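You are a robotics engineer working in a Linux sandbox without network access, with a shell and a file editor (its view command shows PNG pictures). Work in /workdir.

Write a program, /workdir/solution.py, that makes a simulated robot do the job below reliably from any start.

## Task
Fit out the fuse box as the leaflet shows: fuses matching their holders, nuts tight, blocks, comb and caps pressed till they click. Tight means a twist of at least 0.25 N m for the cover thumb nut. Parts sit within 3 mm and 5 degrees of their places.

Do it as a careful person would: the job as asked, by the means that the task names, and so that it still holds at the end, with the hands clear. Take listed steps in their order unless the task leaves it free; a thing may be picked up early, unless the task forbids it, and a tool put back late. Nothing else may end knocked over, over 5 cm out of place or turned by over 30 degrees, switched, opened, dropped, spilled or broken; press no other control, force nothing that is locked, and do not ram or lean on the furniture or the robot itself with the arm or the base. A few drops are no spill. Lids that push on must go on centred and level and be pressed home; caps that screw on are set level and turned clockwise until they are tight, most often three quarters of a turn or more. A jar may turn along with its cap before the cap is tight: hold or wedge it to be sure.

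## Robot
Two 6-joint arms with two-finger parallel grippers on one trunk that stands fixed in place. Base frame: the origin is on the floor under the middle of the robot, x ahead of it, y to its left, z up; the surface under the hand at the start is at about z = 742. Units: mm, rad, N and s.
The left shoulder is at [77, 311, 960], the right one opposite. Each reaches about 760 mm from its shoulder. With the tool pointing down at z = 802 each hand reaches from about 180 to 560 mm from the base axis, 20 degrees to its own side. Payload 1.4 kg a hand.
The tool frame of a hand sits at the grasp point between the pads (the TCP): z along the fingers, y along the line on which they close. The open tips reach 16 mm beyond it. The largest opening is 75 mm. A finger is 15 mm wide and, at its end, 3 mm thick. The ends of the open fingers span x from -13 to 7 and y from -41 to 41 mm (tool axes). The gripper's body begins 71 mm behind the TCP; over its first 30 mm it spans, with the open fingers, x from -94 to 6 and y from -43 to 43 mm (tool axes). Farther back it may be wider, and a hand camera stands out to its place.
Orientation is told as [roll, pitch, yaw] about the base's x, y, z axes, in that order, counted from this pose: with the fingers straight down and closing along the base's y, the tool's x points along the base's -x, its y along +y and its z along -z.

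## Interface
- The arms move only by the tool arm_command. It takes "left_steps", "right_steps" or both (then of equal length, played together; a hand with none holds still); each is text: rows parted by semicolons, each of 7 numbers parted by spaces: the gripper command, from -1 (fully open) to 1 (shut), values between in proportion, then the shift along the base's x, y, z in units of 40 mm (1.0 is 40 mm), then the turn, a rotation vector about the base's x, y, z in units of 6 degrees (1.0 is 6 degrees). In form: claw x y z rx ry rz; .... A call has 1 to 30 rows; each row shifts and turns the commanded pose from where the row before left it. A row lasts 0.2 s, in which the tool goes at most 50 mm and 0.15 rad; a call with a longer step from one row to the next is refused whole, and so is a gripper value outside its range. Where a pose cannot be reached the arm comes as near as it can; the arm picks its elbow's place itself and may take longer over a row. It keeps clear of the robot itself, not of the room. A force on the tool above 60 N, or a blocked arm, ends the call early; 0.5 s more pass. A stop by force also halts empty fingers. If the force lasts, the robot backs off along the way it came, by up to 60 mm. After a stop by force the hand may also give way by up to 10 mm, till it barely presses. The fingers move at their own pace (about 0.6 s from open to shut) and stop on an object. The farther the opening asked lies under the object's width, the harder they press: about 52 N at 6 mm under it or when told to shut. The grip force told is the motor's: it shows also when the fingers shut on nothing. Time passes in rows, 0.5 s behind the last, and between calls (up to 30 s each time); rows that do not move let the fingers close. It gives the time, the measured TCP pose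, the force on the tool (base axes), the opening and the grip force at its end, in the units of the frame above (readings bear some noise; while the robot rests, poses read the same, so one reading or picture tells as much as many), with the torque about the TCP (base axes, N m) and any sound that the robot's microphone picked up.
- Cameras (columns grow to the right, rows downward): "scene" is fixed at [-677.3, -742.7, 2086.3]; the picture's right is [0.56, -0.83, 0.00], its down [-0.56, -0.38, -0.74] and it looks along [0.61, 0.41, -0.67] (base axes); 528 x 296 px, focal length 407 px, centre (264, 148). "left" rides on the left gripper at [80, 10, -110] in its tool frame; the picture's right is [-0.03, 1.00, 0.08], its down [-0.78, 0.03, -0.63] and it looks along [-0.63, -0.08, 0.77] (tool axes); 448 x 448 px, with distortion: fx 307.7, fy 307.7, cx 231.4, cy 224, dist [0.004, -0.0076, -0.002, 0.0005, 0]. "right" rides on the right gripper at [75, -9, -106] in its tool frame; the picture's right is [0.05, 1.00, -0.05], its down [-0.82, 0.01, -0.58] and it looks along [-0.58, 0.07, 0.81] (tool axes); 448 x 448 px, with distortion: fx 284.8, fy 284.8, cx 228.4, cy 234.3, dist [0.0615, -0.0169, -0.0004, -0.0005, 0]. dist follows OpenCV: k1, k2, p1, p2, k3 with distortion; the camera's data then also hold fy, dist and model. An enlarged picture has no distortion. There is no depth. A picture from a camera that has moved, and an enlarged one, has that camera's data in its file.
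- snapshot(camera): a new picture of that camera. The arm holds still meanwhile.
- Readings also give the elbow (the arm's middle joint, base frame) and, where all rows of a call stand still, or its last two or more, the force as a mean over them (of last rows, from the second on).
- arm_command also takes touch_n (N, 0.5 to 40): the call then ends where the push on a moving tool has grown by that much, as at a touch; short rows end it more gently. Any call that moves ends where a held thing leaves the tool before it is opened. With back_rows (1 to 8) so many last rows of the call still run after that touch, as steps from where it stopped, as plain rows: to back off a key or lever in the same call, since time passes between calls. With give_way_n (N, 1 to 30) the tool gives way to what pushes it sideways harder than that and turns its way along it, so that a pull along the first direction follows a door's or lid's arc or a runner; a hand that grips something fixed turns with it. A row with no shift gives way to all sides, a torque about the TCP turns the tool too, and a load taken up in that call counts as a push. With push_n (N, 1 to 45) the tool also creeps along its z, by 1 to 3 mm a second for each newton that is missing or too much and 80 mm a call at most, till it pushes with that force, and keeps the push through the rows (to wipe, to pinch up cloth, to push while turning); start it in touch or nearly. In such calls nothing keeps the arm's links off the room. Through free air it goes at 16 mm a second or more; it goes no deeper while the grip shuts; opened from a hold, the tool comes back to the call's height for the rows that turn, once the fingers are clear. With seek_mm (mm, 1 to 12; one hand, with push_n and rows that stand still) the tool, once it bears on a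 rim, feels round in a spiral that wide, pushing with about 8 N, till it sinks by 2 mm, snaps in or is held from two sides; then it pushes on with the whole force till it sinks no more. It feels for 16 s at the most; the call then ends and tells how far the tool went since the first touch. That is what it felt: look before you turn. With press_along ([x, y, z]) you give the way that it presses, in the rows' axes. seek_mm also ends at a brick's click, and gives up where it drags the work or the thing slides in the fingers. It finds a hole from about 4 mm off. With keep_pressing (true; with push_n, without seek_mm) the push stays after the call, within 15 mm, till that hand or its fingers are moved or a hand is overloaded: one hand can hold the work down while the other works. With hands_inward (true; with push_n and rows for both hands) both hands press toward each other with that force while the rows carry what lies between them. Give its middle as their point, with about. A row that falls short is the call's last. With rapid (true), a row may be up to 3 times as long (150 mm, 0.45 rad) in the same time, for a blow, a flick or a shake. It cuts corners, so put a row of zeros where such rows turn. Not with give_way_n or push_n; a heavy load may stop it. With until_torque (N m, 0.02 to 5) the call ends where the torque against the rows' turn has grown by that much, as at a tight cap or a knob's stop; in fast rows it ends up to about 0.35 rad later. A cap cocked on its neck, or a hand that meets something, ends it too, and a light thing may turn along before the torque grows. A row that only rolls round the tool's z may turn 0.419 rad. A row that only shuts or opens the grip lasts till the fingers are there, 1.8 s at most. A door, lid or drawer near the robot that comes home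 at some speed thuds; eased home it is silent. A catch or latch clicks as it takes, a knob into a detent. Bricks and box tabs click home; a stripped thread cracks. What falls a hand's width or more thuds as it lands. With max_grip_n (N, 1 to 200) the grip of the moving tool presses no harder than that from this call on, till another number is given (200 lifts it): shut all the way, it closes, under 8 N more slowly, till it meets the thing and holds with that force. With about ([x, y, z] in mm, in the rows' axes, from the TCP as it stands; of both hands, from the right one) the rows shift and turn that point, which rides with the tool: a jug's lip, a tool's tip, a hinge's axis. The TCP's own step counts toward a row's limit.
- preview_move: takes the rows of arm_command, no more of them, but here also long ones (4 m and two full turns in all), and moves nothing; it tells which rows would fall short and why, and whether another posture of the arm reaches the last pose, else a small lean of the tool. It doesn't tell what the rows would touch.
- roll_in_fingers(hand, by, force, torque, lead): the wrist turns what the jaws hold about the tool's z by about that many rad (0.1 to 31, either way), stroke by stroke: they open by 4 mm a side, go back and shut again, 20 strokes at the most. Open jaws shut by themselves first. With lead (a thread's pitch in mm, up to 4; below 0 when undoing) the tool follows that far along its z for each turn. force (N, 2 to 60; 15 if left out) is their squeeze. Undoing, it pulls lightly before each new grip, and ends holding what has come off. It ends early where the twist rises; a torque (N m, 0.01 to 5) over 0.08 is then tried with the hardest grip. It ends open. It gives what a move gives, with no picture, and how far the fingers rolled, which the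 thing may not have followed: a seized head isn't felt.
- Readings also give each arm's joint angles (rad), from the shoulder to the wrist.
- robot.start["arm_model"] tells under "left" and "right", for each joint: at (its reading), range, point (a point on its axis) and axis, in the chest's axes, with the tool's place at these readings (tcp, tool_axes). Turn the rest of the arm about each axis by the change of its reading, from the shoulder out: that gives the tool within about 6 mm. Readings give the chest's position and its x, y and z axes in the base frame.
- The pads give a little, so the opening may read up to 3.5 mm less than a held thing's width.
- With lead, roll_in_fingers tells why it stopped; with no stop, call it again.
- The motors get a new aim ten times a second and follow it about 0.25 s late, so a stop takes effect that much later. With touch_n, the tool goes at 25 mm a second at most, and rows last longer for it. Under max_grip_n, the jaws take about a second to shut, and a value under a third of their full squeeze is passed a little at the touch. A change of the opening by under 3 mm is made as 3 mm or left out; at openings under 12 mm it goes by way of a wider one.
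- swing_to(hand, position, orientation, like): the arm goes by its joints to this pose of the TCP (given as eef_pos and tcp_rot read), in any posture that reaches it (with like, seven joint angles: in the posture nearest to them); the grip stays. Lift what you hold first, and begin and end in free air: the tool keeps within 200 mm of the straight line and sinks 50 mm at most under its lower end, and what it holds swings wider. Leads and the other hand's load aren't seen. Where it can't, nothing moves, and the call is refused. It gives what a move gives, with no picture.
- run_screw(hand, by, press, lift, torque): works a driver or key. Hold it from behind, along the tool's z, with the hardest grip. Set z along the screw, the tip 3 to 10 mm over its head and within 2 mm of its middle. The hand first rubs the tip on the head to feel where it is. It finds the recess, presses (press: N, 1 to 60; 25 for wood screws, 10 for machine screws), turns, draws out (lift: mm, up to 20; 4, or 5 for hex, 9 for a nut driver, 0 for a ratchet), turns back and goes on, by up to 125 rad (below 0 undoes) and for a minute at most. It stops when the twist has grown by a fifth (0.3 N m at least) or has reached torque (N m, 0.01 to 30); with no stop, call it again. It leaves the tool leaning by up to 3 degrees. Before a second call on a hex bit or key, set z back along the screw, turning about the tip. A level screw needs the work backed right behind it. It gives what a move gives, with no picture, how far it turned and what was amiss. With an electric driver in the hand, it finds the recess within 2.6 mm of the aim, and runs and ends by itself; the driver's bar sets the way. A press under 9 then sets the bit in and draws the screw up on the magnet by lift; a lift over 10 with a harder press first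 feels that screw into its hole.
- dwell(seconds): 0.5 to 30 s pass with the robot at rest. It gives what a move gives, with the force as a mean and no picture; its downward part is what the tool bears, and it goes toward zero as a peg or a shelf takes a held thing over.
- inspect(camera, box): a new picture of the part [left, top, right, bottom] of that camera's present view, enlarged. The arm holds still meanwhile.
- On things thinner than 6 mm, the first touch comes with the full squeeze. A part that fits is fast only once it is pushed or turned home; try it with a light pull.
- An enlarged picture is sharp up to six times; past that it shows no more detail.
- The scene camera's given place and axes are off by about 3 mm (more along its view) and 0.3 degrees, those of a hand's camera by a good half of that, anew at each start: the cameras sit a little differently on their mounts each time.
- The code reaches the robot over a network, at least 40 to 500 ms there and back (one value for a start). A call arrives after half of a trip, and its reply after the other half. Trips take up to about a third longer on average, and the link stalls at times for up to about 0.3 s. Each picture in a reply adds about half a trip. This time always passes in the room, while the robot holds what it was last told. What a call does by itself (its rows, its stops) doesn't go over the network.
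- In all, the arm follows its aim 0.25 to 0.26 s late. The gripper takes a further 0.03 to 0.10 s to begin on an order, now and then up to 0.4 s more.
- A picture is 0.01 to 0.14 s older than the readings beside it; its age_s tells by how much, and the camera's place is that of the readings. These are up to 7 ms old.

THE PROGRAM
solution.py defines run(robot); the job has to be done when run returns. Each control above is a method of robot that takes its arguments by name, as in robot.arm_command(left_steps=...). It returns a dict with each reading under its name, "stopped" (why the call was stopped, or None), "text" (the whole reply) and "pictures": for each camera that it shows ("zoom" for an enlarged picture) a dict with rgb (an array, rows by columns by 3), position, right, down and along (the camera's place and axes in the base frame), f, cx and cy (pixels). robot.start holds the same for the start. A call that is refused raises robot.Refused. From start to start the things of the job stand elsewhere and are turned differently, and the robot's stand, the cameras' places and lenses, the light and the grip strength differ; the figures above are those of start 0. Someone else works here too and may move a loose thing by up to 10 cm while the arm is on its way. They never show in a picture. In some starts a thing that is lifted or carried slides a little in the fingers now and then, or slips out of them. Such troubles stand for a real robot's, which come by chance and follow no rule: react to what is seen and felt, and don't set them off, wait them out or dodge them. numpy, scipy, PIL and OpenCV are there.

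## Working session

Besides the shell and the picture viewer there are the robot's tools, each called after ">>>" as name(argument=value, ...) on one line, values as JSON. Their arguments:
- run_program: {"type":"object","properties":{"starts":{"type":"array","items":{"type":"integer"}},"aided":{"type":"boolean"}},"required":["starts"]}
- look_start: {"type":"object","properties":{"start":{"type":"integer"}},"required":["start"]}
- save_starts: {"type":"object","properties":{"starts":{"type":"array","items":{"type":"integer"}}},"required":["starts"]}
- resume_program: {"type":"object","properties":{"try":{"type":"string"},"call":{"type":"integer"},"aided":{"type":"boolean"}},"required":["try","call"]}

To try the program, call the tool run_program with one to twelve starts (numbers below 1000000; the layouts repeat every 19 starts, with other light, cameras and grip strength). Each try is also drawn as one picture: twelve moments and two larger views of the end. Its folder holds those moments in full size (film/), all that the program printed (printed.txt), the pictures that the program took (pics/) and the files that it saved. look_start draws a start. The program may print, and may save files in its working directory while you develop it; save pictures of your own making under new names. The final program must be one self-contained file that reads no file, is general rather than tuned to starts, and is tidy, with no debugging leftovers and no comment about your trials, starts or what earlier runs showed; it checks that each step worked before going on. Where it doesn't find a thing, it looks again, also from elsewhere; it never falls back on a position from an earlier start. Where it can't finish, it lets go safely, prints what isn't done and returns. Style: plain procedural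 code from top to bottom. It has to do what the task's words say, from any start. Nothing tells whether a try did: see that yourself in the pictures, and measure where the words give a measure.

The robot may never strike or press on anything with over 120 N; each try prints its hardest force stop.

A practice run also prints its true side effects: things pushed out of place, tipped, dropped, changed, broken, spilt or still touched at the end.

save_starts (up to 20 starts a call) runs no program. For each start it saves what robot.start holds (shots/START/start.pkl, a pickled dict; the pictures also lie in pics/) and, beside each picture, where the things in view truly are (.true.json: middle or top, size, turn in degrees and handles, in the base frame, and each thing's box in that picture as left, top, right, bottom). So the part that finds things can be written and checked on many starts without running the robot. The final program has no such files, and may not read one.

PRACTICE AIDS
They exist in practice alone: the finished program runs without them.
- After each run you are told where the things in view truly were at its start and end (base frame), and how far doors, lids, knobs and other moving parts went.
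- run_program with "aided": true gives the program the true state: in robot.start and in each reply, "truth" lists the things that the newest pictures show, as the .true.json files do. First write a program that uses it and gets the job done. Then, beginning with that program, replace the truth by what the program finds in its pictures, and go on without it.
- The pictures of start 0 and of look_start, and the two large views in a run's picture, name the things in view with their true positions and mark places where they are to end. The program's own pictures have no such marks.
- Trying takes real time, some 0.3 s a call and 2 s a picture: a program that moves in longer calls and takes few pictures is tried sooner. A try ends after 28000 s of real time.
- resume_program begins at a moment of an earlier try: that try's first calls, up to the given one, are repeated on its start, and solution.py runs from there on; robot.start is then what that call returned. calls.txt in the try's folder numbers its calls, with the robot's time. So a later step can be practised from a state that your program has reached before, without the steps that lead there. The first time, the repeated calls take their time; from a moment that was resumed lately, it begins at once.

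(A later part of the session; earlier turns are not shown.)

```bash
cd /workdir && cat src/a_kin.py src/b_shapes.py
```

```text
import functools
import itertools
import math
from contextlib import suppress
from types import SimpleNamespace as Record

import cv2
import numpy as np
from scipy import ndimage
from scipy.spatial import ConvexHull, cKDTree
from scipy.spatial.transform import Rotation

# ---------------------------------------------------------------------------
# Rigid motions: 4 x 4 matrices in mm and rad, singly or in arrays
# ---------------------------------------------------------------------------
DEG = math.pi / 180
EX, EY, EZ = np.eye(3)
HANDS = ("left", "right")


def length(v):
    return np.linalg.norm(v, axis=-1)


def unit(v):
    return np.asarray(v) / np.maximum(length(v), 1e-12)[..., None]


def rot(axis, angle=1.0):
    vectors = np.asarray(angle, float)[..., None] * axis
    return Rotation.from_rotvec(vectors.reshape(-1, 3)).as_matrix().reshape(vectors.shape + (3,))


def rotvec(R):
    return Rotation.from_matrix(R.reshape(-1, 3, 3)).as_rotvec().reshape(R.shape[:-1])


def pose(R, position=(0, 0, 0)):
    T = np.zeros(np.broadcast_shapes(np.shape(R)[:-2], np.shape(position)[:-1]) + (4, 4))
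    T[..., :3, :3], T[..., :3, 3], T[..., 3, 3] = R, position, 1
    return T


def shift(vector):
    return pose(np.eye(3), vector)


def spin(axis, angle):
    return pose(rot(axis, angle))


def times(R, v):
    return (R @ np.asarray(v, float)[..., None])[..., 0]


def inverse(T):
    R = T[..., :3, :3].swapaxes(-1, -2)
    return pose(R, -times(R, T[..., :3, 3]))


def apply(T, points):
    """One point, or a list of points, carried by each pose."""
    points = np.asarray(points, float)
    if points.ndim == 1:
        return T[..., :3, :3] @ points + T[..., :3, 3]
    return points @ T[..., :3, :3].swapaxes(-1, -2) + T[..., None, :3, 3]


def nudged(T, step):
    return T @ pose(rot(step[..., :3]), step[..., 3:])


def difference(A, B):
    """The turn and the shift that lead from pose A to pose B, in A's frame."""
    D = inverse(A) @ B
    return np.concatenate([rotvec(D[..., :3, :3]), D[..., :3, 3]], -1)


# ---------------------------------------------------------------------------
# Arm kinematics. Joints: azimuth, shoulder, elbow, wrist pitch, wrist yaw, roll
# ---------------------------------------------------------------------------
SIDE = {"left": 1.0, "right": -1.0}
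TOOL_DOWN = np.diag([-1.0, 1.0, -1.0])
SHOULDER_OUT, UPPER_ARM, FOREARM, ELBOW_BEND, WRIST_LINK = 20.0, 264.0, 252.2, 0.2402, 73.9
WRIST_IN_TOOL = np.array([-44.0, 0.0, -166.4])
JOINT_LOW = np.array([-2.5, -1.535, 0.24, -1.535, -1.535, -2.059])
JOINT_HIGH = np.array([2.5, 2.059, 3.054, 1.535, 1.535, 2.059])
JOINT_USUAL = np.array([0.0, 0.5, 1.4, 1.0, 0.0, 0.0])
JOINT_LAG = np.array([0.0024, 0.0047, 0.004, 0.0022, 0.003, 0.003])
JOINT_STIFFNESS = np.array([80.0, 80.0, 80.0, 10.0, 10.0, 10.0])

# How far the true arm may differ from its readings: the joints' offsets, gains, give under weight and play,
# the links' lengths, the seat of the arm on the trunk and that of the camera on the hand.
ERROR_SPREAD = np.concatenate([
    np.array([0.5, 0.5, 0.5, 2.5, 2.5, 2.5]) * DEG, np.full(6, 0.4 * DEG),
    np.array([0.01, 0.05, 0.05, 0.5, 0.5, 0.5]) * DEG, np.full(6, 0.1 * DEG), np.full(3, 0.7),
    np.repeat([1.0 * DEG, 6.0], 3), np.repeat([0.2 * DEG, 1.8], 3)])


def arm_base(hand):
    return np.array([60.0, 300.0 * SIDE[hand], 960.1])


def read_joints(reply, hand):
    q, s = reply[hand + "_joint angles"], SIDE[hand]
    return np.array([-s * q[0], q[1], q[3], q[4], s * (q[5] - math.pi / 2), s * q[6]])


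def read_pose(reply, hand):
    turn = Rotation.from_euler("xyz", reply[hand + "_tcp_rot"]).as_matrix()
    return pose(turn @ TOOL_DOWN, reply[hand + "_eef_pos"])


def arm_chain(hand, q):
    """The tool's pose, and a point and the axis of each joint."""
    heading = rot(EZ, q[..., 0])
    out, across = heading[..., 0], heading[..., 1]
    points = [arm_base(hand) + 0 * out, arm_base(hand) + SHOULDER_OUT * out]
    pitch = np.cumsum(q[..., 1:4], -1) - (0, ELBOW_BEND, 0)
    for k, link in enumerate((UPPER_ARM, FOREARM, WRIST_LINK)):
        points.append(points[-1] + link * (np.sin(pitch[..., k, None]) * out + np.cos(pitch[..., k, None]) * EZ))
    wrist = heading @ rot(EY, pitch[..., 2] - math.pi)
    R = wrist @ rot(EX, q[..., 4]) @ rot(EZ, q[..., 5]) @ TOOL_DOWN
    axes = np.stack([heading[..., 2], across, across, across, wrist[..., 0], -R[..., 2]], -2)
    return pose(R, points[-1] - R @ WRIST_IN_TOOL), np.stack(points + points[-1:], -2), axes


def arm_joints(hand, T):
    """The joints for a tool pose, and the room left to their limits (rad; below 0: out of reach)."""
    R, p = T[..., :3, :3], T[..., :3, 3]
    wrist = p + R @ WRIST_IN_TOOL - arm_base(hand)
    azimuth = np.arctan2(wrist[..., 1], wrist[..., 0])
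    c, s = np.cos(azimuth), np.sin(azimuth)
    z_out = R[..., 0, 2] * c + R[..., 1, 2] * s
    yaw = np.arcsin(np.clip(R[..., 1, 2] * c - R[..., 0, 2] * s, -1, 1))
    pitch = np.arctan2(z_out, R[..., 2, 2]) % (2 * math.pi)
    r = np.hypot(wrist[..., 0], wrist[..., 1]) - SHOULDER_OUT - WRIST_LINK * np.sin(pitch)
    h = wrist[..., 2] - WRIST_LINK * np.cos(pitch)
    cosine = (r * r + h * h - UPPER_ARM ** 2 - FOREARM ** 2) / (2 * UPPER_ARM * FOREARM)
    bend = np.arccos(np.clip(cosine, -1, 1))
    lift = np.arctan2(r, h) - np.arctan2(FOREARM * np.sin(bend), UPPER_ARM + FOREARM * np.cos(bend))
    hinge = np.stack([-np.cos(pitch) * c, -np.cos(pitch) * s, np.sin(pitch)], -1)
    roll = np.arctan2(-(R[..., :, 1] * hinge).sum(-1), -(R[..., :, 0] * hinge).sum(-1))
    elbow = bend + ELBOW_BEND
    q = np.stack([azimuth, lift, elbow, pitch - lift - elbow, yaw, roll], -1)
    room = np.minimum(q - JOINT_LOW, JOINT_HIGH - q)
    room[..., 2] = np.where(cosine > 1, 1 - cosine, np.minimum(room[..., 2], 2 * (1 - cosine)))
    return q, room.min(-1)


def weight_torques(hand, q):
    """Roughly what the arm's own weight puts on each joint (N m)."""
    T, points, axes = arm_chain(hand, q)
    centres = np.stack([points[..., 1:3, :].mean(-2), points[..., 2:4, :].mean(-2),
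                        points[..., 4, :] + 50 * axes[..., 4, :], apply(T, (-44, 0, -160)), apply(T, (-40, 0, -90))], -2)
    borne = np.triu(np.ones((6, 6)))[:, 1:] * (1.3, 1.0, 0.46, 0.35, 0.7)
    levers = borne @ centres - borne.sum(1)[:, None] * points
    return 9.81e-3 * (np.cross(levers, -EZ) * axes).sum(-1)


def true_tool(hand, errors, q):
    """Where the tool truly is when the joints read q."""
    offset, gain, give, play, stretch, seat = np.split(errors[..., :-6], [6, 12, 18, 24, 27], -1)
    torques = weight_torques(hand, q)
    T, points, _ = arm_chain(hand, q + offset + gain * (q - JOINT_USUAL) + give * torques + play * np.tanh(torques / 0.03))
    T[..., :3, 3] += (stretch[..., None] * unit(np.diff(points[..., 1:5, :], axis=-2))).sum(-2) - arm_base(hand)
    return nudged(shift(arm_base(hand)), seat) @ T


def joints_for(arm, T):
    """The joint readings at which the tool truly has the pose T, and the room left to their limits."""
    aim = T
    for _ in range(3):
        q = arm_joints(arm.hand, aim)[0]
        aim = T @ inverse(true_tool(arm.hand, arm.errors, q)) @ arm_chain(arm.hand, q)[0]
    return arm_joints(arm.hand, aim)


# ---------------------------------------------------------------------------
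# Shapes: each kind of thing is a list of convex solids, in mm at size 1
# ---------------------------------------------------------------------------
PAINT = {
    "white": (225, 225, 220), "grey": (95, 100, 110), "black": (35, 35, 38), "steel": (170, 170, 175),
    "blue": (35, 75, 180), "red": (195, 35, 40), "green": (45, 140, 60), "yellow": (235, 195, 45),
    "orange": (215, 85, 35), "copper": (215, 130, 75), "board": (185, 135, 100), "pine": (240, 205, 160),
    "table": (100, 85, 75), "paper": (220, 220, 220), "gloss": (75, 78, 85),
}


def solid(corners, paint, trust=1.0):
    """A convex solid: its planes, and its edges with the two planes that meet in each."""
    corners = np.asarray(corners, float)
    hull = ConvexHull(corners)
    first, plane_of = np.unique(hull.equations.round(4) + 0.0, axis=0, return_index=True, return_inverse=True)[1:]
    planes, edges = hull.equations[first], []
    for i, neighbours in enumerate(hull.neighbors):
        for j in neighbours:
            if plane_of[i] < plane_of[j]:
                ends = corners[np.intersect1d(hull.simplices[i], hull.simplices[j])]
                edges.append([ends[0], ends[1], planes[plane_of[i], :3], planes[plane_of[j], :3]])
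    middle = (corners.min(0) + corners.max(0)) / 2
    return Record(corners=corners, planes=planes, edges=np.array(edges), paint=paint, trust=trust,
                  middle=middle, radius=np.linalg.norm(corners - middle, axis=1).max())


def cuboid(x, y, z, paint, trust=1.0, bevel=0.0):
    """A box. A range given as one number runs from its negative to it."""
    spans = np.array([(-v, v) if np.isscalar(v) else sorted(v) for v in (x, y, z)], float)
    insets = [bevel * (1 - axis) for axis in np.eye(3)] if bevel else [np.zeros(3)]
    corners = [c for inset in insets for c in itertools.product(*(spans + np.outer(inset, (1, -1))))]
    return solid(corners, paint, trust)


def turned(x, y, profile, paint, trust=1.0, sides=15):
    """A solid of revolution about z through (x, y), from its (radius, height) pairs."""
    angles = np.arange(sides) * 2 * math.pi / sides
    swell = 1 + (math.pi / sides) ** 2 / 4
    return solid([(x + swell * r * math.cos(a), y + swell * r * math.sin(a), z) for r, z in profile for a in angles],
                 paint, trust)


def rod(x, y, radius, z, paint, trust=1.0, sides=11):
    return turned(x, y, [(radius, z[0]), (radius, z[1])], paint, trust, sides)


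def mark(x, y, z, paint, trust=1.0):
    return cuboid(x, y, (z - 0.1, z + 0.05), paint, trust)


COLOURS = ("blue", "red", "green", "yellow")
BLOCKS, ROUND = ("isolator", "holder"), ("fuse", "cap", "nut")
SHOULDER_Z, NOSE_Z, NOSE_Y, TERMINAL_Y = 29.8, 54.0, 22.0, 37.0
FLOOR_Z, RAIL_Z, RIM_Z, STUD_X, STUD_Z = 22.8, 30.0, 44.4, 85.0, 89.3
COVER_Z = 30.75
SLOT_EDGES = np.array([-62.5, -26.1, -4.0, 18.1, 40.2, 62.3])
COMB_PINS = (-48.0, -19.2, 2.9, 24.9, 47.0)


def block_shape(half, paint, top):
    return [cuboid(half, 45, (5.8, SHOULDER_Z), "white"), cuboid(half, NOSE_Y, (SHOULDER_Z, top), paint),
            cuboid(half, (18.2, 45), (0, 5.8), "white", 0.3, 1.1), cuboid(half, (-18.2, -45), (0, 5.8), "white", 0.3, 1.1)]


def box_shape(strips):
    solids = [cuboid(125, 90, (0, 19.6), "board", 0.2, 1.5), cuboid(102, 62, (19.6, FLOOR_Z), "white", 0.5),
              cuboid(68, 17.4, (FLOOR_Z, RAIL_Z), "grey")]
    solids += [mark((x - 6, x + 6), 2.5, RAIL_Z, "black") for x in range(-50, 51, 20)]
    for s in (-1, 1):
        solids += [cuboid((99 * s, 102 * s), 62, (FLOOR_Z, RIM_Z), "white"),
                   cuboid(99, (59 * s, 62 * s), (FLOOR_Z, RIM_Z), "white"),
                   cuboid((62.6 * s, 68.7 * s), 17.1, (29, 41.8), "grey", 0.5, 1),
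                   rod(STUD_X * s, 0, 6, (FLOOR_Z, 72), "white", 0.5), rod(STUD_X * s, 0, 2.4, (72, STUD_Z), "steel", 0.5)]
        solids += [mark((a + 0.8, b - 0.8), (47.7 * s, 56.4 * s), FLOOR_Z, paint)
                   for a, b, paint in zip(SLOT_EDGES, SLOT_EDGES[1:], strips)]
    return solids


def cover_shape():
    plate = (COVER_Z - 3, COVER_Z)
    solids = [cuboid(36.8, (-53.3, -38.4), (COVER_Z - 1, 45.4), "grey", 0.5, 1), mark(35, (-51.9, -39.7), 45.4, "white", 0.5)]
    for s in (-1, 1):
        solids += [cuboid(102, (22.9 * s, 62 * s), plate, "white"), cuboid((62.85 * s, 102 * s), 22.9, plate, "white"),
                   cuboid((99 * s, 102 * s), 62, (0, plate[0]), "white", 0.5),
                   cuboid(99, (59 * s, 62 * s), (0, plate[0]), "white", 0.5),
                   mark((STUD_X * s - 3.25, STUD_X * s + 3.25), 3.25, COVER_Z, "black")]
    return solids


@functools.lru_cache(None)
def shape(kind, colour=None, size=1.0):
    """The solids of a kind of thing, with the origin in the middle of its underside."""
    if kind == "leaflet":
        return [solid([(x, y, z) for x, z in ((0, 0), (126, 270), (170, 0)) for y in (-215, 215)], "paper")]
    if size != 1:
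        return [solid(s.corners * size, s.paint, s.trust) for s in shape(kind, colour)]
    if kind == "box":
        return box_shape(("grey",) + colour if colour else ())
    if kind == "cover":
        return cover_shape()
    if kind == "rack":
        return [cuboid(100, 45, (0, 20), "pine")]
    if kind == "isolator":
        return block_shape(17.8, "grey", 53.5) + [cuboid(13, 4.2, (52.5, 63), "black", 0.1, 1)]
    if kind == "holder":
        return block_shape(10.8, colour, NOSE_Z) + [rod(0, 0, 5.65, (NOSE_Z - 0.1, NOSE_Z + 0.05), "black")]
    if kind == "comb":
        return ([cuboid(54.5, 5, (8.6, 14.5), "orange"), cuboid(12, 4.8, (13.5, 26), "orange", 1, 1)]
                + [turned(x, 0, [(1.2, 0), (2, 3), (2, 8.6)], "copper", 0.5, 7) for x in COMB_PINS])
    if kind == "fuse":
        return [rod(0, 0, 5, (0, 9), "table", 0), rod(0, 0, 4.8, (9, 29), colour, 1, 15),
                rod(0, 0, 5, (29, 37.2), "table", 0, 15), turned(0, 0, [(5, 37.2), (4.2, 38)], "steel")]
    if kind == "cap":
        return [turned(0, 0, [(9.4, 0), (9.4, 17.6), (8, 20), (1, 21)], "black")]
    return [turned(0, 0, [(11.9, 3.6), (12.3, 4), (12.3, 13.6), (11.9, 14)], "black", 0.7),
            rod(0, 0, 11.8, (6, 14.05), "gloss", 0.7, 15), rod(0, 0, 6.9, (0, 3.6), "black", 0.3),
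            rod(0, 0, 2.8, (-0.05, 14.1), "black", 2)]


def corners_of(solids):
    return np.concatenate([s.corners for s in solids])


def middle_of(solids):
    corners = corners_of(solids)
    return (corners.min(0) + corners.max(0)) / 2


def resting_poses(kind, solids):
    """The ways a thing can lie on a level top at height 0, with its middle over the origin; upright comes first."""
    turns = {"holder": [(EY, 90), (EY, 180), (EX, 90)], "isolator": [(EY, 90), (EX, 90)], "fuse": [(EY, 90)],
             "cap": [(EY, 90), (EY, 180)], "nut": [(EY, 90), (EY, 180)],
             "comb": [(EX, 90), (EX, -90), (EX, 180)]}.get(kind, [])
    poses = [spin(axis, angle * DEG) @ shift(-middle_of(solids)) for axis, angle in [(EZ, 0)] * (kind != "comb") + turns]
    return [shift(-apply(T, corners_of(solids))[:, 2].min() * EZ) @ T for T in poses]


@functools.lru_cache(None)
def gripper_shape(gap):
    """What the gripper hides from its own camera, with a margin."""
    solids = [cuboid((-94, 8), 65, (-100, -60), "black", 0)]
    for s in (-1, 1):
        cuts = [[(x, s * (gap / 2 + y), z) for x in (back, 9) for y in (-2, thick)]
                for z, back, thick in ((19, -8, 5), (-12, -37, 11), (-45, -80, 25), (-70, -92, 25))]
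        solids += [solid(cuts[0] + cuts[1], "black", 0), solid(cuts[1] + cuts[2] + cuts[3], "black", 0)]
    return solids
```

```bash
cd /workdir && cat src/c_fit.py src/d_find.py
```

```text
# ---------------------------------------------------------------------------
# Fitting shapes to pictures
# ---------------------------------------------------------------------------
def project(view, points):
    """Pixels of points that are given in the camera's frame."""
    return points[..., :2] / np.maximum(points[..., 2:], 1.0) * view.f + view.centre


def rays_of(view, pixels):
    flat = (np.asarray(pixels, float) - view.centre) / view.f
    return np.concatenate([flat, np.ones_like(flat[..., :1])], -1)


def cast(rays, bodies):
    """For each ray of the camera: the depth, body, paint and normal of the first solid that it meets.

    A body is its solids and their pose in the camera's frame."""
    count = len(rays)
    depth, owner = np.full(count, np.inf), np.full(count, -1)
    paint, normal = np.tile(np.array(PAINT["table"], float), (count, 1)), np.zeros((count, 3))
    directions = unit(rays)
    for index, (solids, T) in enumerate(bodies):
        eye, local = inverse(T)[:3, 3], rays @ T[:3, :3]
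        middles = apply(T, [s.middle for s in solids])
        least = (middles ** 2).sum(1) - np.array([s.radius for s in solids]) ** 2
        near = middles @ directions.T > np.where(least > 0, np.sqrt(np.abs(least)), -np.inf)[:, None]
        for s, mask in zip(solids, near):
            picked = np.flatnonzero(mask)
            height = s.planes[:, :3] @ eye + s.planes[:, 3]
            front = height > 0
            if not len(picked) or not front.any():
                continue
            nearness = (s.planes[:, :3] / -np.where(height == 0, -1e-9, height)[:, None]) @ local[picked].T
            enter = nearness[front].min(0)
            hit = (enter > nearness[~front].max(0)) & (enter > 1 / depth[picked])
            picked = picked[hit]
            depth[picked], owner[picked], paint[picked] = 1 / enter[hit], index, PAINT[s.paint]
            normal[picked] = s.planes[front][nearness[front][:, hit].argmin(0), :3] @ T[:3, :3].T
    return depth, owner, paint, normal


def shaded(view, paint, normal):
    """Rough colours under light from above."""
    upward = np.where(normal.any(1), normal @ view.camera[2, :3], 1.0)
    return paint * (0.62 + 0.38 * np.clip(upward, -0.3, 1))[:, None]


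def edge_samples(view, solids, T, others, spacing=5.0):
    """Points on those edges of a body that should show in the picture, with the change of colour across them."""
    edges = np.concatenate([s.edges for s in solids])
    trust = np.concatenate([np.full(len(s.edges), s.trust) for s in solids])
    to_eye = unit(inverse(T)[:3, 3] - edges[:, 0])
    facing = np.einsum("ijk,ik->ij", edges[:, 2:], to_eye) > 0
    sharp = (edges[:, 2] * edges[:, 3]).sum(1) < 0.5
    ends = apply(T, edges[:, :2])
    shows = (trust > 0) & facing.any(1) & (sharp | ~facing.all(1)) & (ends[..., 2] > 15).all(1)
    pixels = project(view, ends)
    lengths = np.linalg.norm(pixels[:, 1] - pixels[:, 0], axis=1)
    counts = np.where(shows, np.minimum(lengths / spacing + 0.7, 400), 0).astype(int)
    line = np.repeat(np.arange(len(edges)), counts)
    share = (np.arange(len(line)) - np.repeat(np.cumsum(counts) - counts, counts) + 0.5) / counts[line]
    points = edges[line, 0] + share[:, None] * (edges[line, 1] - edges[line, 0])
    seen = apply(T, points)
    at = project(view, seen)
    inside = ((at > 3) & (at < np.array(view.image.shape[1::-1]) - 4)).all(1)
    line, share, points, seen, at = line[inside], share[inside], points[inside], seen[inside], at[inside]
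    across = unit(pixels[line, 1] - pixels[line, 0])[:, ::-1] * (1, -1)
    sides = np.concatenate([at + k * across for k in (-1.2, 1.2, -5, 5)])
    depth, owner, paint, normal = cast(rays_of(view, sides), [(solids, T)] + others)
    colour = shaded(view, paint, normal).reshape(4, -1, 3)
    depth, owner, normal = depth.reshape(4, -1), owner.reshape(4, -1), normal.reshape(4, -1, 3)
    before = (seen[:, 2] - depth) / (1 + 4 * seen[:, 2] / view.f)
    hidden = (before[:2] > 1).any(0) | ((before > 3) & (owner > 0)).any(0)
    change = colour[1] - colour[0]
    crease = ((normal[0] * normal[1]).sum(1) < 0.5) & (np.abs(before[:2]) < 1).any(0)
    keep = ~hidden & (owner[:2] == 0).any(0) & (crease | (np.abs(change).max(1) > 25))
    return Record(points=points[keep], at=at[keep], across=across[keep], change=change[keep],
                  line=line[keep], share=share[keep], trust=trust[line[keep]])


def edge_strength(gradient, change):
    """How well colour gradients agree with the expected changes; weak expectations take either sign."""
    size = np.linalg.norm(gradient, axis=-1)
    along = np.maximum((gradient * unit(change)).sum(-1), 0)
    return np.where(np.abs(change).max(-1) > 45, along * along / np.maximum(size, 1e-6), 0.7 * size)


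def edge_matches(view, samples, reach):
    """Search across each edge sample, up to reach pixels, for the edge in the picture."""
    steps = np.arange(-reach - 2, reach + 3, dtype=float)
    grid = (samples.at[:, None] + steps[:, None] * samples.across[:, None]).astype(np.float32)
    profile = cv2.remap(view.image, grid[..., 0], grid[..., 1], cv2.INTER_LINEAR, borderMode=cv2.BORDER_REPLICATE)
    pooled, count = profile.astype(np.float32), np.ones(len(profile))
    for k in (1, 2):
        same = samples.line[k:] == samples.line[:-k]
        pooled[k:] += profile[:-k] * same[:, None, None]
        pooled[:-k] += profile[k:] * same[:, None, None]
        count[k:] += same
        count[:-k] += same
    pooled /= count[:, None, None]
    strength = edge_strength(pooled[:, 2:] - pooled[:, :-2], samples.change[:, None])
    peak = (strength[:, 1:-1] >= strength[:, :-2]) & (strength[:, 1:-1] > strength[:, 2:])
    contrast = strength[:, 1:-1] / (pooled[:, 2:-2].mean(2) + 25)
    best = (peak * np.sqrt(contrast) * np.exp(-0.7 * (steps[2:-2] / reach) ** 2)).argmax(1)
    rows = np.arange(len(best))
    a, b, c = (strength[rows, best + k] for k in range(3))
    offset = steps[best + 2] + np.clip(0.5 * (a - c) / np.minimum(a - 2 * b + c, -1e-6), -0.5, 0.5)
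    samples.quality = peak[rows, best] * np.clip((contrast[rows, best] - 0.05) / 0.2, 0, 1)
    samples.found = (samples.at * samples.across).sum(1) + offset
    return samples


def edge_equations(view, samples, T):
    """Pixel errors of matched edges, and their slopes for a turn and a shift of the body in its own frame."""
    seen = apply(T, samples.points)
    errors = (project(view, seen) * samples.across).sum(1) - samples.found
    outward = -(seen[:, :2] * samples.across).sum(1, keepdims=True) / seen[:, 2:]
    slope = (np.concatenate([samples.across, outward], 1) * view.f / seen[:, 2:]) @ T[:3, :3]
    return errors, np.concatenate([np.cross(samples.points, slope), slope], 1)


def best_shift(view, samples, reach):
    """The shift in the picture that lays the edge samples best onto its edges, and how well (0 to 1)."""
    stride = max(1, round(reach / 12))
    image = cv2.GaussianBlur(view.image.astype(np.float32), (0, 0), 0.5 + 0.7 * stride)
    slopes = [cv2.Sobel(image, -1, dx, 1 - dx, ksize=1) / (image.mean(2, keepdims=True) + 25) for dx in (1, 0)]
    steps = np.arange(-(reach // stride), reach // stride + 1) * stride
    shifts = np.stack(np.meshgrid(steps, steps), -1).reshape(-1, 2).astype(int)
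    some = np.linspace(0, len(samples.at) - 1, min(120, len(samples.at))).astype(int)
    at = np.clip(samples.at[some].round().astype(int) + shifts[:, None], 0, np.array(image.shape[1::-1]) - 1)
    gradient = sum(slopes[k][at[..., 1], at[..., 0]] * samples.across[some, k, None] for k in (0, 1))
    strength = edge_strength(gradient, samples.change[some]) * (0.5 + 0.7 * stride)
    scores = (strength / (strength + 0.2)).mean(1)
    best = (scores * (1 - 0.1 * (shifts ** 2).sum(1) / reach ** 2)).argmax()
    return shifts[best], scores[best]


def fit_edges(views, solids, T, others, spread, reaches, frame=np.eye(4)):
    """Lay a body's edges onto those in the views, searching within these reaches (mm) in turn.

    Spread is how far the pose T may be off: in degrees about the frame's axes, and in mm along them."""
    axes = np.kron(np.diag([1 / DEG, 1]), frame[:3, :3].T @ T[:3, :3])
    start, prior = T, axes.T @ np.diag(np.array(spread, float) ** -2) @ axes
    for reach in reaches:
        matches = []
        for view in views:
            to_camera = inverse(view.camera)
            hiding = [(s, to_camera @ P) for s, P in others] + view.riders
            samples = edge_samples(view, solids, to_camera @ T, hiding)
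            if len(samples.at) > 5:
                samples.scale = view.f / apply(to_camera @ T, samples.points)[:, 2].mean()
                samples.reach = int(np.clip(reach * samples.scale, 2, 30))
                matches.append((view, edge_matches(view, samples, samples.reach)))
        if not matches:
            return Record(T=start, information=prior, support=0.0, seen=0.0)
        for narrowing in (1, 2, 4, 4):
            information, gradient, agreeing = prior.copy(), prior @ difference(start, T), 0.0
            for view, samples in matches:
                errors, slopes = edge_equations(view, samples, inverse(view.camera) @ T)
                weights = samples.quality * samples.trust
                agreeing += weights @ np.exp(-0.5 * (errors / (0.8 + 0.25 * samples.scale)) ** 2)
                doubt = (0.5 + (0.15 * samples.scale) ** 2) * (1 + 0.6 * samples.scale)
                weights = weights / doubt / (1 + (errors * narrowing / samples.reach) ** 2)
                information += slopes.T @ (slopes * weights[:, None])
                gradient += slopes.T @ (weights * errors)
            T = nudged(T, -np.linalg.solve(information, gradient))
    return Record(T=T, information=information, support=agreeing / sum(s.trust.sum() for _, s in matches),
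                  seen=sum(5 * len(s.at) / s.scale for _, s in matches))


# ---------------------------------------------------------------------------
# Finding things by their colours
# ---------------------------------------------------------------------------
TINTS = ("table", "white", "grey", "black", "blue", "red", "green", "yellow", "orange", "wood", "hidden")
HIDDEN = TINTS.index("hidden")
SHOWS_AS = {
    "white": {"white": 1, "grey": 0.5}, "grey": {"grey": 1, "black": 0.7, "table": 0.4, "blue": 0},
    "black": {"black": 1, "grey": 0.5, "table": -0.3}, "steel": {"white": 1, "grey": 1, "black": 0.5, "table": 0},
    "blue": {"blue": 1}, "red": {"red": 1, "orange": 0.5}, "green": {"green": 1}, "yellow": {"yellow": 1, "wood": 0},
    "orange": {"orange": 1, "red": 0.7}, "board": {"wood": 1, "orange": 0.5, "yellow": 0.5, "table": 0},
    "gloss": {"black": 1, "grey": 1, "white": 0.3, "table": -0.2},
    "pine": {"wood": 1, "yellow": 0.3, "white": 0.2}, "paper": {**dict.fromkeys(TINTS, 0), "white": 1, "table": -1},
}


def outline_mask(view, bodies, margin=0):
    """The pixels that these bodies (posed in the camera's frame) cover."""
    mask = np.zeros(view.image.shape[:2], np.uint8)
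    for solids, T in bodies:
        for s in solids:
            corners = apply(T, s.corners)
            if corners[:, 2].max() > 1:
                cv2.fillConvexPoly(mask, cv2.convexHull(project(view, corners).clip(-3e4, 3e4).astype(np.int32)), 1)
    return cv2.dilate(mask, np.ones((2 * margin + 1,) * 2, np.uint8)) > 0


def tint_map(view):
    """The tint of each pixel, with a hidden border."""
    hue, saturation, value = cv2.split(cv2.cvtColor(view.image * view.arm.gains, cv2.COLOR_RGB2HSV))
    hidden = outline_mask(view, view.riders)
    table = np.percentile(np.append(value[~hidden & ((saturation > 0.12) | (value < 130))], 100), 30)
    small = cv2.resize(np.where(hidden, table, np.minimum(value, 1.5 * table)).astype(np.uint8), None, fx=0.25, fy=0.25)
    around = cv2.resize(cv2.medianBlur(small, 2 * int(view.f / 50) + 1), value.shape[::-1])
    hue = (hue + 30) % 360 - 30
    vivid = saturation * value / (value + 12)
    tests = {
        "hidden": hidden,
        "blue": (hue > 205) & (hue < 255) & (vivid > 0.36), "green": (hue > 85) & (hue < 170) & (vivid > 0.25),
        "red": (hue < 10) & (vivid > 0.45), "orange": (hue < 28) & (vivid > 0.62),
        "yellow": (hue > 36) & (hue < 70) & (vivid > 0.52),
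        "wood": (hue > 8) & (hue < 65) & (vivid > 0.13) & (value > 1.5 * table),
        "black": value < 0.68 * around, "white": (vivid < 0.22) & (value > 1.55 * table),
        "grey": (vivid < 0.4 * min(np.median(vivid[~hidden]), 0.25)) | ((hue > 170) & (hue < 280)),
    }
    tints = np.select(list(tests.values()), [TINTS.index(name) for name in tests]).astype(np.uint8)
    tints[[0, -1]] = tints[:, [0, -1]] = HIDDEN
    return tints


@functools.lru_cache(None)
def colour_probes(kind, colour, size, rest):
    """For nine ways of looking at a resting thing: points on it and round it, and what each tint scores there."""
    solids = shape(kind, colour, size)
    T = resting_poses(kind, solids)[rest]
    names = [name for name in SHOWS_AS if any(s.paint == name for s in solids)]
    own = [max(SHOWS_AS[name], key=SHOWS_AS[name].get) for name in names if name != "black" or len(names) == 1]
    rules = [(SHOWS_AS[name], -1) for name in names] + [({tint: -1 for tint in own}, 1)]
    table = np.array([[rule.get(tint, other) for tint in TINTS[:HIDDEN]] + [0] for rule, other in rules], np.float32)
    cameras = np.array([rot(EZ, k * math.pi / 4) @ rot(EX, math.pi + 0.6 * (k > 0)) for k in range(9)])
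    random, points, rows = np.random.default_rng(0), [], []
    for R in cameras:
        camera = pose(R, -450 * R[:, 2])
        seen = apply(inverse(camera) @ T, corners_of(solids))
        flat = seen[:, :2] / seen[:, 2:]
        step = math.sqrt(np.ptp(flat, axis=0).prod()) / 36
        grid = np.meshgrid(*(np.arange(a - 8 * step, b + 8 * step, step) for a, b in zip(flat.min(0), flat.max(0))), [1.0])
        rays = np.concatenate(grid, -1)
        depth, _, paint, _ = cast(rays.reshape(-1, 3), [(solids, inverse(camera) @ T)])
        depth = depth.reshape(rays.shape[:2])
        away, nearest = ndimage.distance_transform_edt(np.isinf(depth), return_indices=True)
        groups = [(paint == PAINT[name]).all(1) for name in names] + [((away > 3) & (away < 8)).ravel()]
        chance = sum(group / math.sqrt(group.sum() + 5) for group in groups)
        picked = random.choice(len(chance), 130, replace=False, p=chance / chance.sum())
        points.append(apply(inverse(T) @ camera, (rays * depth[tuple(nearest)][..., None]).reshape(-1, 3)[picked]))
        rows.append(np.argmax(groups, 0)[picked])
    return Record(T=T, points=np.array(points, np.float32), rows=np.array(rows), table=table,
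                  towards=-cameras[:, :, 2] @ T[:3, :3])


def tints_at(view, points):
    """The tints at points that are given in the camera's frame."""
    at = (project(view, points) + 0.5).clip(0, len(view.tints) - 1).astype(int)
    return view.tints[at[..., 1], at[..., 0]]


def clearness(view, points):
    """How much a view's word counts for at these points: more when it is near, enlarged and steep."""
    towards = view.camera[:3, 3] - points
    return view.f * towards[..., 2] / length(towards) ** 2


def colour_scores(view, probes, poses):
    """How well the view's tints agree with a thing at each of these poses (up to 1), and the share that shows."""
    T = inverse(view.camera) @ poses
    way = (inverse(T)[:, :3, 3] @ probes.towards.T).argmax(1)
    tints = tints_at(view, apply(T.astype(np.float32), probes.points[way]))
    return probes.table[probes.rows[way], tints].mean(1), (tints != HIDDEN).mean(1)


def tint_plan(views, tints, height, step):
    """A plan of the table at this height: the share of views that see these tints in each cell; and the cells' places."""
    grid = np.array([[step, 0, 170], [0, step, -780], [0, 0, height], [0, 0, 1]])
    ballots = np.stack([np.isin(TINTS, tints), np.array(TINTS) != "hidden"], 1).astype(np.uint8)
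    votes = np.zeros((1560 // step, 780 // step, 2))
    for view in views:
        lens = np.array([[view.f, 0, view.centre[0]], [0, view.f, view.centre[1]], [0, 0, 1]])
        votes += ballots[cv2.warpPerspective(view.tints, lens @ inverse(view.camera)[:3] @ grid, votes.shape[1::-1],
                                             flags=cv2.WARP_INVERSE_MAP | cv2.INTER_NEAREST, borderValue=HIDDEN)]
    return votes[..., 0] / np.maximum(votes[..., 1], 1), grid


def leaflet_search(views, table_z):
    """The leaflet leans back from a line on the table, with white behind that line and none before or beside it."""
    shares, grid = tint_plan(views, ("white", "grey"), table_z, 5)
    probes = np.array([(x, y, np.sign(x)) for x in (-30, -8, 8, 30) for y in range(-180, 181, 20)]
                      + [(x, y, -1) for x in (5, 10, 15) for y in (-260, -235, 235, 260)])
    places = np.array(list(itertools.product(range(620, 920, 8), range(-400, 401, 16), [table_z], range(-45, 46, 3))))
    poses = pose(rot(EZ, places[:, 3] * DEG), places[:, :3])
    cells = ((apply(poses, probes)[..., :2] - grid[:2, 2]) / 5 + 0.5).astype(int).clip(0, np.array(shares.shape[::-1]) - 1)
    scores = shares[cells[..., 1], cells[..., 0]] @ probes[:, 2]
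    return poses[scores.argmax()]


def colour_search(views, thing, rest, table_z, count):
    """The likeliest few places for a thing that rests on the table in this way."""
    probes = colour_probes(thing.kind, thing.colour, thing.size, rest)
    tints, anchor, step, turns = {
        "box": (("grey", "black"), (0, 0, RAIL_Z), 12, 24), "cover": (("white",), (82, 0, COVER_Z), 18, 24),
        "rack": (("wood",), (0, 0, 20), 15, 24),
        "isolator": (("white",), (0, 0, 18), 9, 24), "holder": ((thing.colour,), (0, 0, 42), 7, 24),
        "comb": (("orange", "red"), (0, 0, 17), 5, 48), "fuse": ((thing.colour,), (0, 0, 19), 3, 24 if rest else 1),
    }.get(thing.kind, (("black", "grey"), (0, 0, 9), 4, 12 if rest else 1))
    anchor = apply(probes.T, np.array(anchor) * thing.size)
    shares, grid = tint_plan(views, tints, table_z + anchor[2], step)
    blobs, found = ndimage.label(shares > 0.3, np.ones((3, 3)))[0], []
    moves = np.array(list(itertools.product((0, -step, step), (0, -step, step), (0,), (0, -6 / turns, 6 / turns)[:turns])))

    def rated(places, witnesses):
        poses = pose(rot(EZ, places[:, 3]), places[:, :3]) @ shift(-anchor) @ probes.T
        score, share = np.mean([colour_scores(view, probes, poses) for view in witnesses], 0)
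        return score / (0.7 * share + 0.3), poses

    for rows, columns in ndimage.value_indices(blobs, ignore_value=0).values():
        spots = np.stack([columns, rows, np.ones(len(rows))], 1) @ grid[:3].T
        worth = [(clearness(view, spots) * (tints_at(view, apply(inverse(view.camera), spots)) != HIDDEN)).mean()
                 for view in views if len(spots) > 2]
        witnesses = [views[k] for k in np.argsort(worth)[::-1][:6] if worth[k] > 0.15]
        if not witnesses:
            continue
        places = np.array([(*spot, 2 * math.pi * k / turns) for spot in spots for k in range(turns)])
        scores = rated(places, witnesses[:3])[0]
        for _ in range(3):
            best = places[scores.argmax()]
            if scores.max() < 0.1:
                break
            scores[(length(places[:, :2] - best[:2]) < 4 * step) & (np.cos(places[:, 3] - best[3]) > 0.8)] = -1
            for fineness in (0.5, 0.5, 0.25, 0.12):
                fine, poses = rated(best + fineness * moves, witnesses)
                best = best + fineness * moves[fine.argmax()]
            found.append(Record(colour=fine.max(), T=poses[fine.argmax()], rest=rest, views=witnesses))
    return sorted((f for f in found if f.colour > 0.25), key=lambda f: -f.colour)[:count]
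```

```bash
cd /workdir && cat src/e_calib.py src/f_move.py
```

```text
# ---------------------------------------------------------------------------
# Calibration: the arms' errors, the table's height and the kit's size follow from seeing the same things often
# ---------------------------------------------------------------------------
HALF_TURN = spin(EZ, math.pi)


def solids_of(thing):
    return shape(thing.kind, thing.colour, thing.size)


def name_of(thing):
    return f"{thing.colour} {thing.kind}" if thing.colour in COLOURS else thing.kind


def centre_of(thing, T=None):
    return apply(thing.T if T is None else T, middle_of(solids_of(thing)))


def bodies_of(world, but=None):
    """The things whose places are known, but for one; with the box goes all that is seated in it."""
    return [(solids_of(t), t.T) for t in world.things
            if t.T is not None and t is not but and (t.seat is None or but is not world.box)]


def corners_at(thing, T):
    return apply(T, corners_of(solids_of(thing)))


def on_table(world, thing, T):
    return corners_at(thing, T)[:, 2].min() < world.table_z + 8


def true_camera(arm, errors, q):
    return nudged(true_tool(arm.hand, errors, q) @ arm.mount, errors[..., -6:])


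def sighting(look, thing, fit):
    """A thing's fitted pose in the camera's frame, with the weights that its errors deserve."""
    T = inverse(look[0].camera) @ fit.T
    wobble = np.kron(np.diag([0.0006, 0.2]), T[:3, :3].T)
    wobble[3:, :3] = 0.0006 * T[:3, :3].T @ np.cross(np.eye(3), T[:3, 3]).T
    covariance = 2 * np.linalg.inv(fit.information) + wobble @ wobble.T
    return Record(view=look[0], thing=thing, T=pose(T[:3, :3], T[:3, 3] / thing.size),
                  weights=np.linalg.cholesky(np.linalg.inv(covariance)).T)


def calibrate(world, sightings):
    things = [t for t in world.things if any(s.thing is t for s in sightings)]
    centres, count = np.array([centre_of(t) for t in things]), len(ERROR_SPREAD)
    centres[:, 2] = world.table_z
    rests = shift(-centres) @ np.array([t.T for t in things])
    spread = np.concatenate([ERROR_SPREAD, ERROR_SPREAD, [20, 0.1], [100, 100, 1] * len(things)])
    x = np.concatenate([arm.errors for arm in world.arms] + [np.zeros(2 + 3 * len(things))]) / spread

    def unpack(x):
        left, right, rise, growth, moves = np.split(x * spread, 2 * count + np.array([-count, 0, 1, 2]), -1)
        moves = moves.reshape(len(x), -1, 3)
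        places = pose(rot(EZ, moves[..., 2]), centres + moves * (1, 1, 0) + rise[..., None] * EZ)
        poses = places @ pose(rests[:, :3, :3], rests[:, :3, 3] * (1 + growth[..., None]))
        return (left, right), world.table_z + rise, world.size * (1 + growth), poses

    def misfits(x):
        errors, _, size, poses = unpack(x)
        parts = []
        for arm, e in zip(world.arms, errors):
            own = [s for s in sightings if s.view.arm is arm]
            seen = np.array([s.T for s in own])
            cameras = true_camera(arm, e[:, None], np.array([s.view.q for s in own]))
            which = [[t is s.thing for t in things].index(True) for s in own]
            off = difference(cameras @ pose(seen[:, :3, :3], seen[:, :3, 3] * size[..., None]), poses[:, which])
            parts.append(times(np.array([s.weights for s in own]), off))
        return np.concatenate(parts, 1)

    for tolerance in (100, 50, 20, 10, 5, 3, 2, 2):
        values = misfits(np.vstack([x, x + 1e-4 * np.eye(len(x))]))
        trust = 1 / (1 + (values[0] ** 2).mean(1, keepdims=True) / tolerance ** 2) ** 0.75
        slopes = (1e4 * (values[1:] - values[0]) * trust).reshape(len(x), -1)
        x = x - np.linalg.solve(slopes @ slopes.T + np.eye(len(x)), slopes @ (values[0] * trust).ravel() + x)
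    errors, table_z, size, poses = unpack(x[None])
    world.table_z, world.size = table_z.item(), round(size.item(), 4)
    for arm, e in zip(world.arms, errors):
        arm.errors = e[0]
    for thing, T in zip(things, poses[0]):
        thing.T = T
    for thing in world.things:
        thing.size = world.size
    return np.sqrt((values[0] ** 2).mean(1))


def fit_along_rail(views, box, T, others, spread):
    """The rail's holes repeat, so a fit of the box may be a hole off: try to both sides."""
    return max((fit_edges(views, solids_of(box), T @ shift(20 * k * box.size * EX), others, spread, (5, 2))
                for k in (0, -1, 1)), key=lambda fit: fit.support)


def first_sightings(world, looks, thing):
    """Find a large thing while the cameras' places are still rough: the sightings that agree best with each other."""
    solids, found = solids_of(thing), []
    for look in looks:
        guesses = [g for rest in range(len(resting_poses(thing.kind, solids)))
                   for g in colour_search(look[:1], thing, rest, world.table_z, 2)]
        for guess in sorted(guesses, key=lambda g: -g.colour)[:2]:
            if guess.colour > 0.4:
                fit = fit_edges(look[:1], solids, guess.T, [], (3, 3, 5, 8, 8, 15), (10, 6, 3, 2))
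                if thing.kind == "box":
                    fit = fit_along_rail(look[:1], thing, fit.T, [], (3, 3, 3, 4, 4, 8))
                found.append(Record(look=look, fit=fit, rest=guess.rest, score=guess.colour * fit.support ** 2))

    def agreeing(lead):
        return [f for f in found if f.rest == lead.rest and f.fit.support > 0.45
                and length(f.fit.T[:3, 3] - lead.fit.T[:3, 3]) < 70
                and min(length(difference(f.fit.T, T)[:3]) for T in (lead.fit.T, lead.fit.T @ HALF_TURN)) < 15 * DEG]

    group = max(map(agreeing, found), key=lambda g: sum(f.score ** 2 for f in g), default=[])
    if group:
        lead = max(group, key=lambda f: f.score)
        thing.T = laid_flat(world, thing, lead.fit.T)
    for f in group:
        if length(difference(f.fit.T, thing.T)[:3]) > 90 * DEG:
            signs = np.tile(np.diag(HALF_TURN)[:3], 2)
            f.fit.T, f.fit.information = f.fit.T @ HALF_TURN, f.fit.information * np.outer(signs, signs)
    return [sighting(f.look, thing, f.fit) for f in group]


def laid_flat(world, thing, T):
    """The pose nearest to T in which the thing rests on the table."""
    upward = T[:3, np.abs(T[2, :3]).argmax()]
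    T = pose(rot(np.cross(upward * np.sign(upward[2]), EZ)), centre_of(thing, T)) @ shift(-centre_of(thing, T)) @ T
    return shift((world.table_z - apply(T, corners_of(solids_of(thing)))[:, 2].min()) * EZ) @ T


def further_sightings(world, looks, thing):
    sightings, solids = [], solids_of(thing)
    for look in looks:
        seen = apply(inverse(look[0].camera), centre_of(thing))
        if length(seen) < 560 and seen[2] > 0.5 * length(seen):
            fit = fit_edges(look, solids, thing.T, bodies_of(world, thing), (2, 2, 2, 5, 5, 8), (4, 1.5))
            if fit.support > 0.45 and fit.seen > 50:
                sightings.append(sighting(look, thing, fit))
    return sightings


def update_cameras(looks):
    for view in itertools.chain(*looks):
        view.camera = true_camera(view.arm, view.arm.errors, view.q)


# ---------------------------------------------------------------------------
# Finding things with calibrated cameras
# ---------------------------------------------------------------------------
def without(view, bodies):
    """The view with the tints of these bodies hidden."""
    covered = outline_mask(view, [(solids, inverse(view.camera) @ T) for solids, T in bodies], 1)
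    return Record(**{**vars(view), "tints": np.where(covered, np.uint8(HIDDEN), view.tints)})


def candidates(world, views, thing, upright):
    """Places where the thing may lie, rated by the tints and edges of the views that show them; best first."""
    solids, found, large = solids_of(thing), [], thing.kind in ("box", "cover", "rack")
    views = [without(view, bodies_of(world)) for view in views[::3 if large else 1]]
    for rest in range(1 if upright else len(resting_poses(thing.kind, solids))):
        found += colour_search(views, thing, rest, world.table_z, 5 + len(views) // 2 if upright else 5)
    for guess in found:
        reaches = (16, 10, 5, 2.5) if large else (7, 4, 2)
        fit = fit_edges(guess.views[:4], solids, guess.T, bodies_of(world), (0.2, 0.2, 8, 10, 10, 0.3), reaches)
        guess.T, guess.support, guess.score = fit.T, fit.support, fit.support * math.sqrt(guess.colour)
    return sorted((f for f in found if f.score > 0.15), key=lambda f: -f.score)


# ---------------------------------------------------------------------------
# Moving and looking
# ---------------------------------------------------------------------------
FULL_OPENING, PAD_Z = 75.0, 10.0


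class Trouble(Exception):
    """A step did not work; the text says what was seen or felt."""


def take_in(world, reply):
    for arm in world.arms:
        arm.q = arm_joints(arm.hand, read_pose(reply, arm.hand))[0]
        arm.gap = reply[arm.hand + "_finger_gap"]
        arm.force = np.array(reply.get(arm.hand + "_mean force", reply[arm.hand + "_contact_force"]))
        arm.torque = np.array(reply[arm.hand + "_ft_torque"])
        if arm.held:
            arm.held.T = tool_pose(arm) @ inverse(arm.grasp)
            arm.held.last_seen = centre_of(arm.held)
    log_reply(reply)
    world.clicks += "click" in reply["text"] or "snap" in reply["text"]


def other_arm(world, arm):
    return world.arms[arm is world.arms[0]]


def tool_pose(arm):
    return true_tool(arm.hand, arm.errors, arm.q)


def joint_path(hand, start, end, pace=1.0):
    """The joints after each row of an even move; pace 1 is as fast as rows may go."""
    poses = arm_chain(hand, np.linspace(start, end, 21))[0]
    steps = difference(poses[:-1], poses[1:])
    rows = 20 * max(length(steps[:, :3]).max() / 0.145, length(steps[:, 3:]).max() / 45) / pace
    return list(np.linspace(start, end, int(rows) + 2)[1:])


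def play(world, arm, stops, pace=1.0, still=0, **options):
    """Command the arm through these joint settings, with the fingers told to go to arm.opening."""
    path = [arm.command]
    for q in stops:
        path += joint_path(arm.hand, path[-1], np.clip(q, JOINT_LOW + 0.005, JOINT_HIGH - 0.005), pace)
    path += path[-1:] * still
    for first in range(0, len(path) - 1, 30):
        part = np.array(path[first:first + 31])
        T = arm_chain(arm.hand, part)[0]
        rows = np.column_stack([np.full(len(T) - 1, 1 - 2 * arm.opening / FULL_OPENING), np.diff(T[:, :3, 3], axis=0) / 40,
                                rotvec(T[1:, :3, :3] @ T[:-1, :3, :3].swapaxes(1, 2)) / (6 * DEG)])
        text = ";".join(" ".join(f"{value:.5f}" for value in row) for row in rows)
        reply = world.robot.arm_command(**{arm.hand + "_steps": text}, **options)
        take_in(world, reply)
        arm.command = part[-1]
        if reply["stopped"] or "out of reach" in reply["text"]:
            take_in(world, world.robot.dwell(seconds=1))
            arm.command, arm.bias = arm.q, 0.0
            raise Trouble(reply["stopped"] or "the arm did not get there")


def steer(world, arm, poses, pace=0.3, push=0.0, **options):
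    """Lead the tool through these poses. The command runs ahead by what the joints' friction holds back,
    and by what makes their springs push down with so many newtons."""
    q, room = joints_for(arm, np.array(poses))
    if room.min() < 0:
        raise Trouble(f"that is out of the {arm.hand} arm's reach")
    T, points, axes = arm_chain(arm.hand, q)
    q += arm.bias + JOINT_LAG * np.clip(np.diff([arm.q, *q], axis=0) / 0.002, -1, 1) * (push == 0)
    q -= 1e-3 * push * np.cross(axes, T[:, None, :3, 3] - points)[..., 2] / JOINT_STIFFNESS
    play(world, arm, q, pace, **options)


def settle(world, arm, T, tolerance, tries=6, point=PAD_Z * EZ):
    """Bring the tool to T in free air, till this point of it is no more than the tolerance off sideways."""
    goal = joints_for(arm, T)[0]
    for k in range(tries):
        off = apply(tool_pose(arm), point) - apply(T, point)
        if length(off * (1, 1, 0.4)) < tolerance and length(difference(tool_pose(arm), T)[:3]) < 0.02:
            break
        if np.abs(goal - arm.q).max() > 0.02:
            steer(world, arm, [T])
        else:
            play(world, arm, [arm.command + 0.8 * (goal - arm.q)], 0.3)
        lead = arm.command - arm.q
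        arm.bias = np.clip(arm.bias, lead - 1.4 * JOINT_LAG, lead + 1.4 * JOINT_LAG)
    world.settled.append((k, round(float(length(off * (1, 1, 0.4))), 1)))  # dev


def set_opening(world, arm, opening, **options):
    arm.opening = min(max(opening, 0.0), FULL_OPENING)
    play(world, arm, [], still=2, **options)


def hand_body(arm):
    """What a hand hides from the other hand's camera."""
    x, y, z = arm.mount[:3, 3]
    behind = [rod(-44, 0, 42, (-215, -100), "black", 0), cuboid((0, x + 25), (y - 20, y + 20), (z - 35, z + 15), "black", 0)]
    return gripper_shape(round(arm.gap)) + behind, tool_pose(arm)


def picture(world, arm, box=(0, 0, 448, 448)):
    shot = world.robot.inspect(camera=arm.hand, box=[int(v) for v in box])["pictures"]["zoom"]
    camera, (solids, T) = true_camera(arm, arm.errors, arm.q), hand_body(other_arm(world, arm))
    riders = [(gripper_shape(round(arm.gap)), inverse(tool_pose(arm)) @ camera), (solids, inverse(T) @ camera)]
    return Record(image=cv2.GaussianBlur(shot["rgb"], (0, 0), 0.7), f=shot["f"], arm=arm, q=arm.q,
                  centre=np.array([shot["cx"], shot["cy"]]) - 0.5, camera=camera,
                  riders=[(solids, inverse(P)) for solids, P in riders if unit(inverse(P)[:3, 3])[2] > 0.5])


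def close_up(world, arm, points, margin=10):
    """An enlarged picture of these points, with a margin in mm."""
    seen = apply(inverse(true_camera(arm, arm.errors, arm.q)), points)
    at = project(arm.lens, seen).clip(0, 448)
    side = np.clip(np.ptp(at, axis=0).max() + 2 * margin * arm.lens.f / max(seen[:, 2].mean(), 50), 90, 448)
    corner = np.clip((at.min(0) + at.max(0) - side) / 2, 0, 448 - side).astype(int)
    return picture(world, arm, (*corner, *(corner + int(side))))


def new_world(robot):
    world = Record(robot=robot, arms=[], things=[], table_z=740.0, size=1.0, clicks=0, unexplored=UNEXPLORED, reserved=[])
    for hand in HANDS:
        shot = robot.start["pictures"][hand]
        u, _, v = np.linalg.svd(np.stack([shot["right"], shot["down"], shot["along"]], 1))
        start = read_pose(robot.start, hand)
        world.arms.append(Record(
            hand=hand, errors=np.zeros(len(ERROR_SPREAD)), mount=inverse(start) @ pose(u @ v, shot["position"]),
            lens=Record(f=shot["f"], centre=np.array([shot["cx"], shot["cy"]])),
            command=arm_joints(hand, start)[0], bias=0.0, opening=FULL_OPENING, held=None))
    kit = ([("box", None), ("leaflet", None), ("cover", None), ("rack", None)] + [("holder", c) for c in COLOURS]
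           + [("isolator", None), ("comb", None)] + [("fuse", c) for c in COLOURS] + [("cap", None)] * 4 + [("nut", None)] * 2)
    world.things = [Record(kind=kind, colour=colour, size=1.0, T=None, ends_known=False, seat=None, number=k)
                    for k, (kind, colour) in enumerate(kit)]
    world.box, world.leaflet = world.things[:2]
    world.settled = []  # dev
    take_in(world, robot.start)
    return world
```

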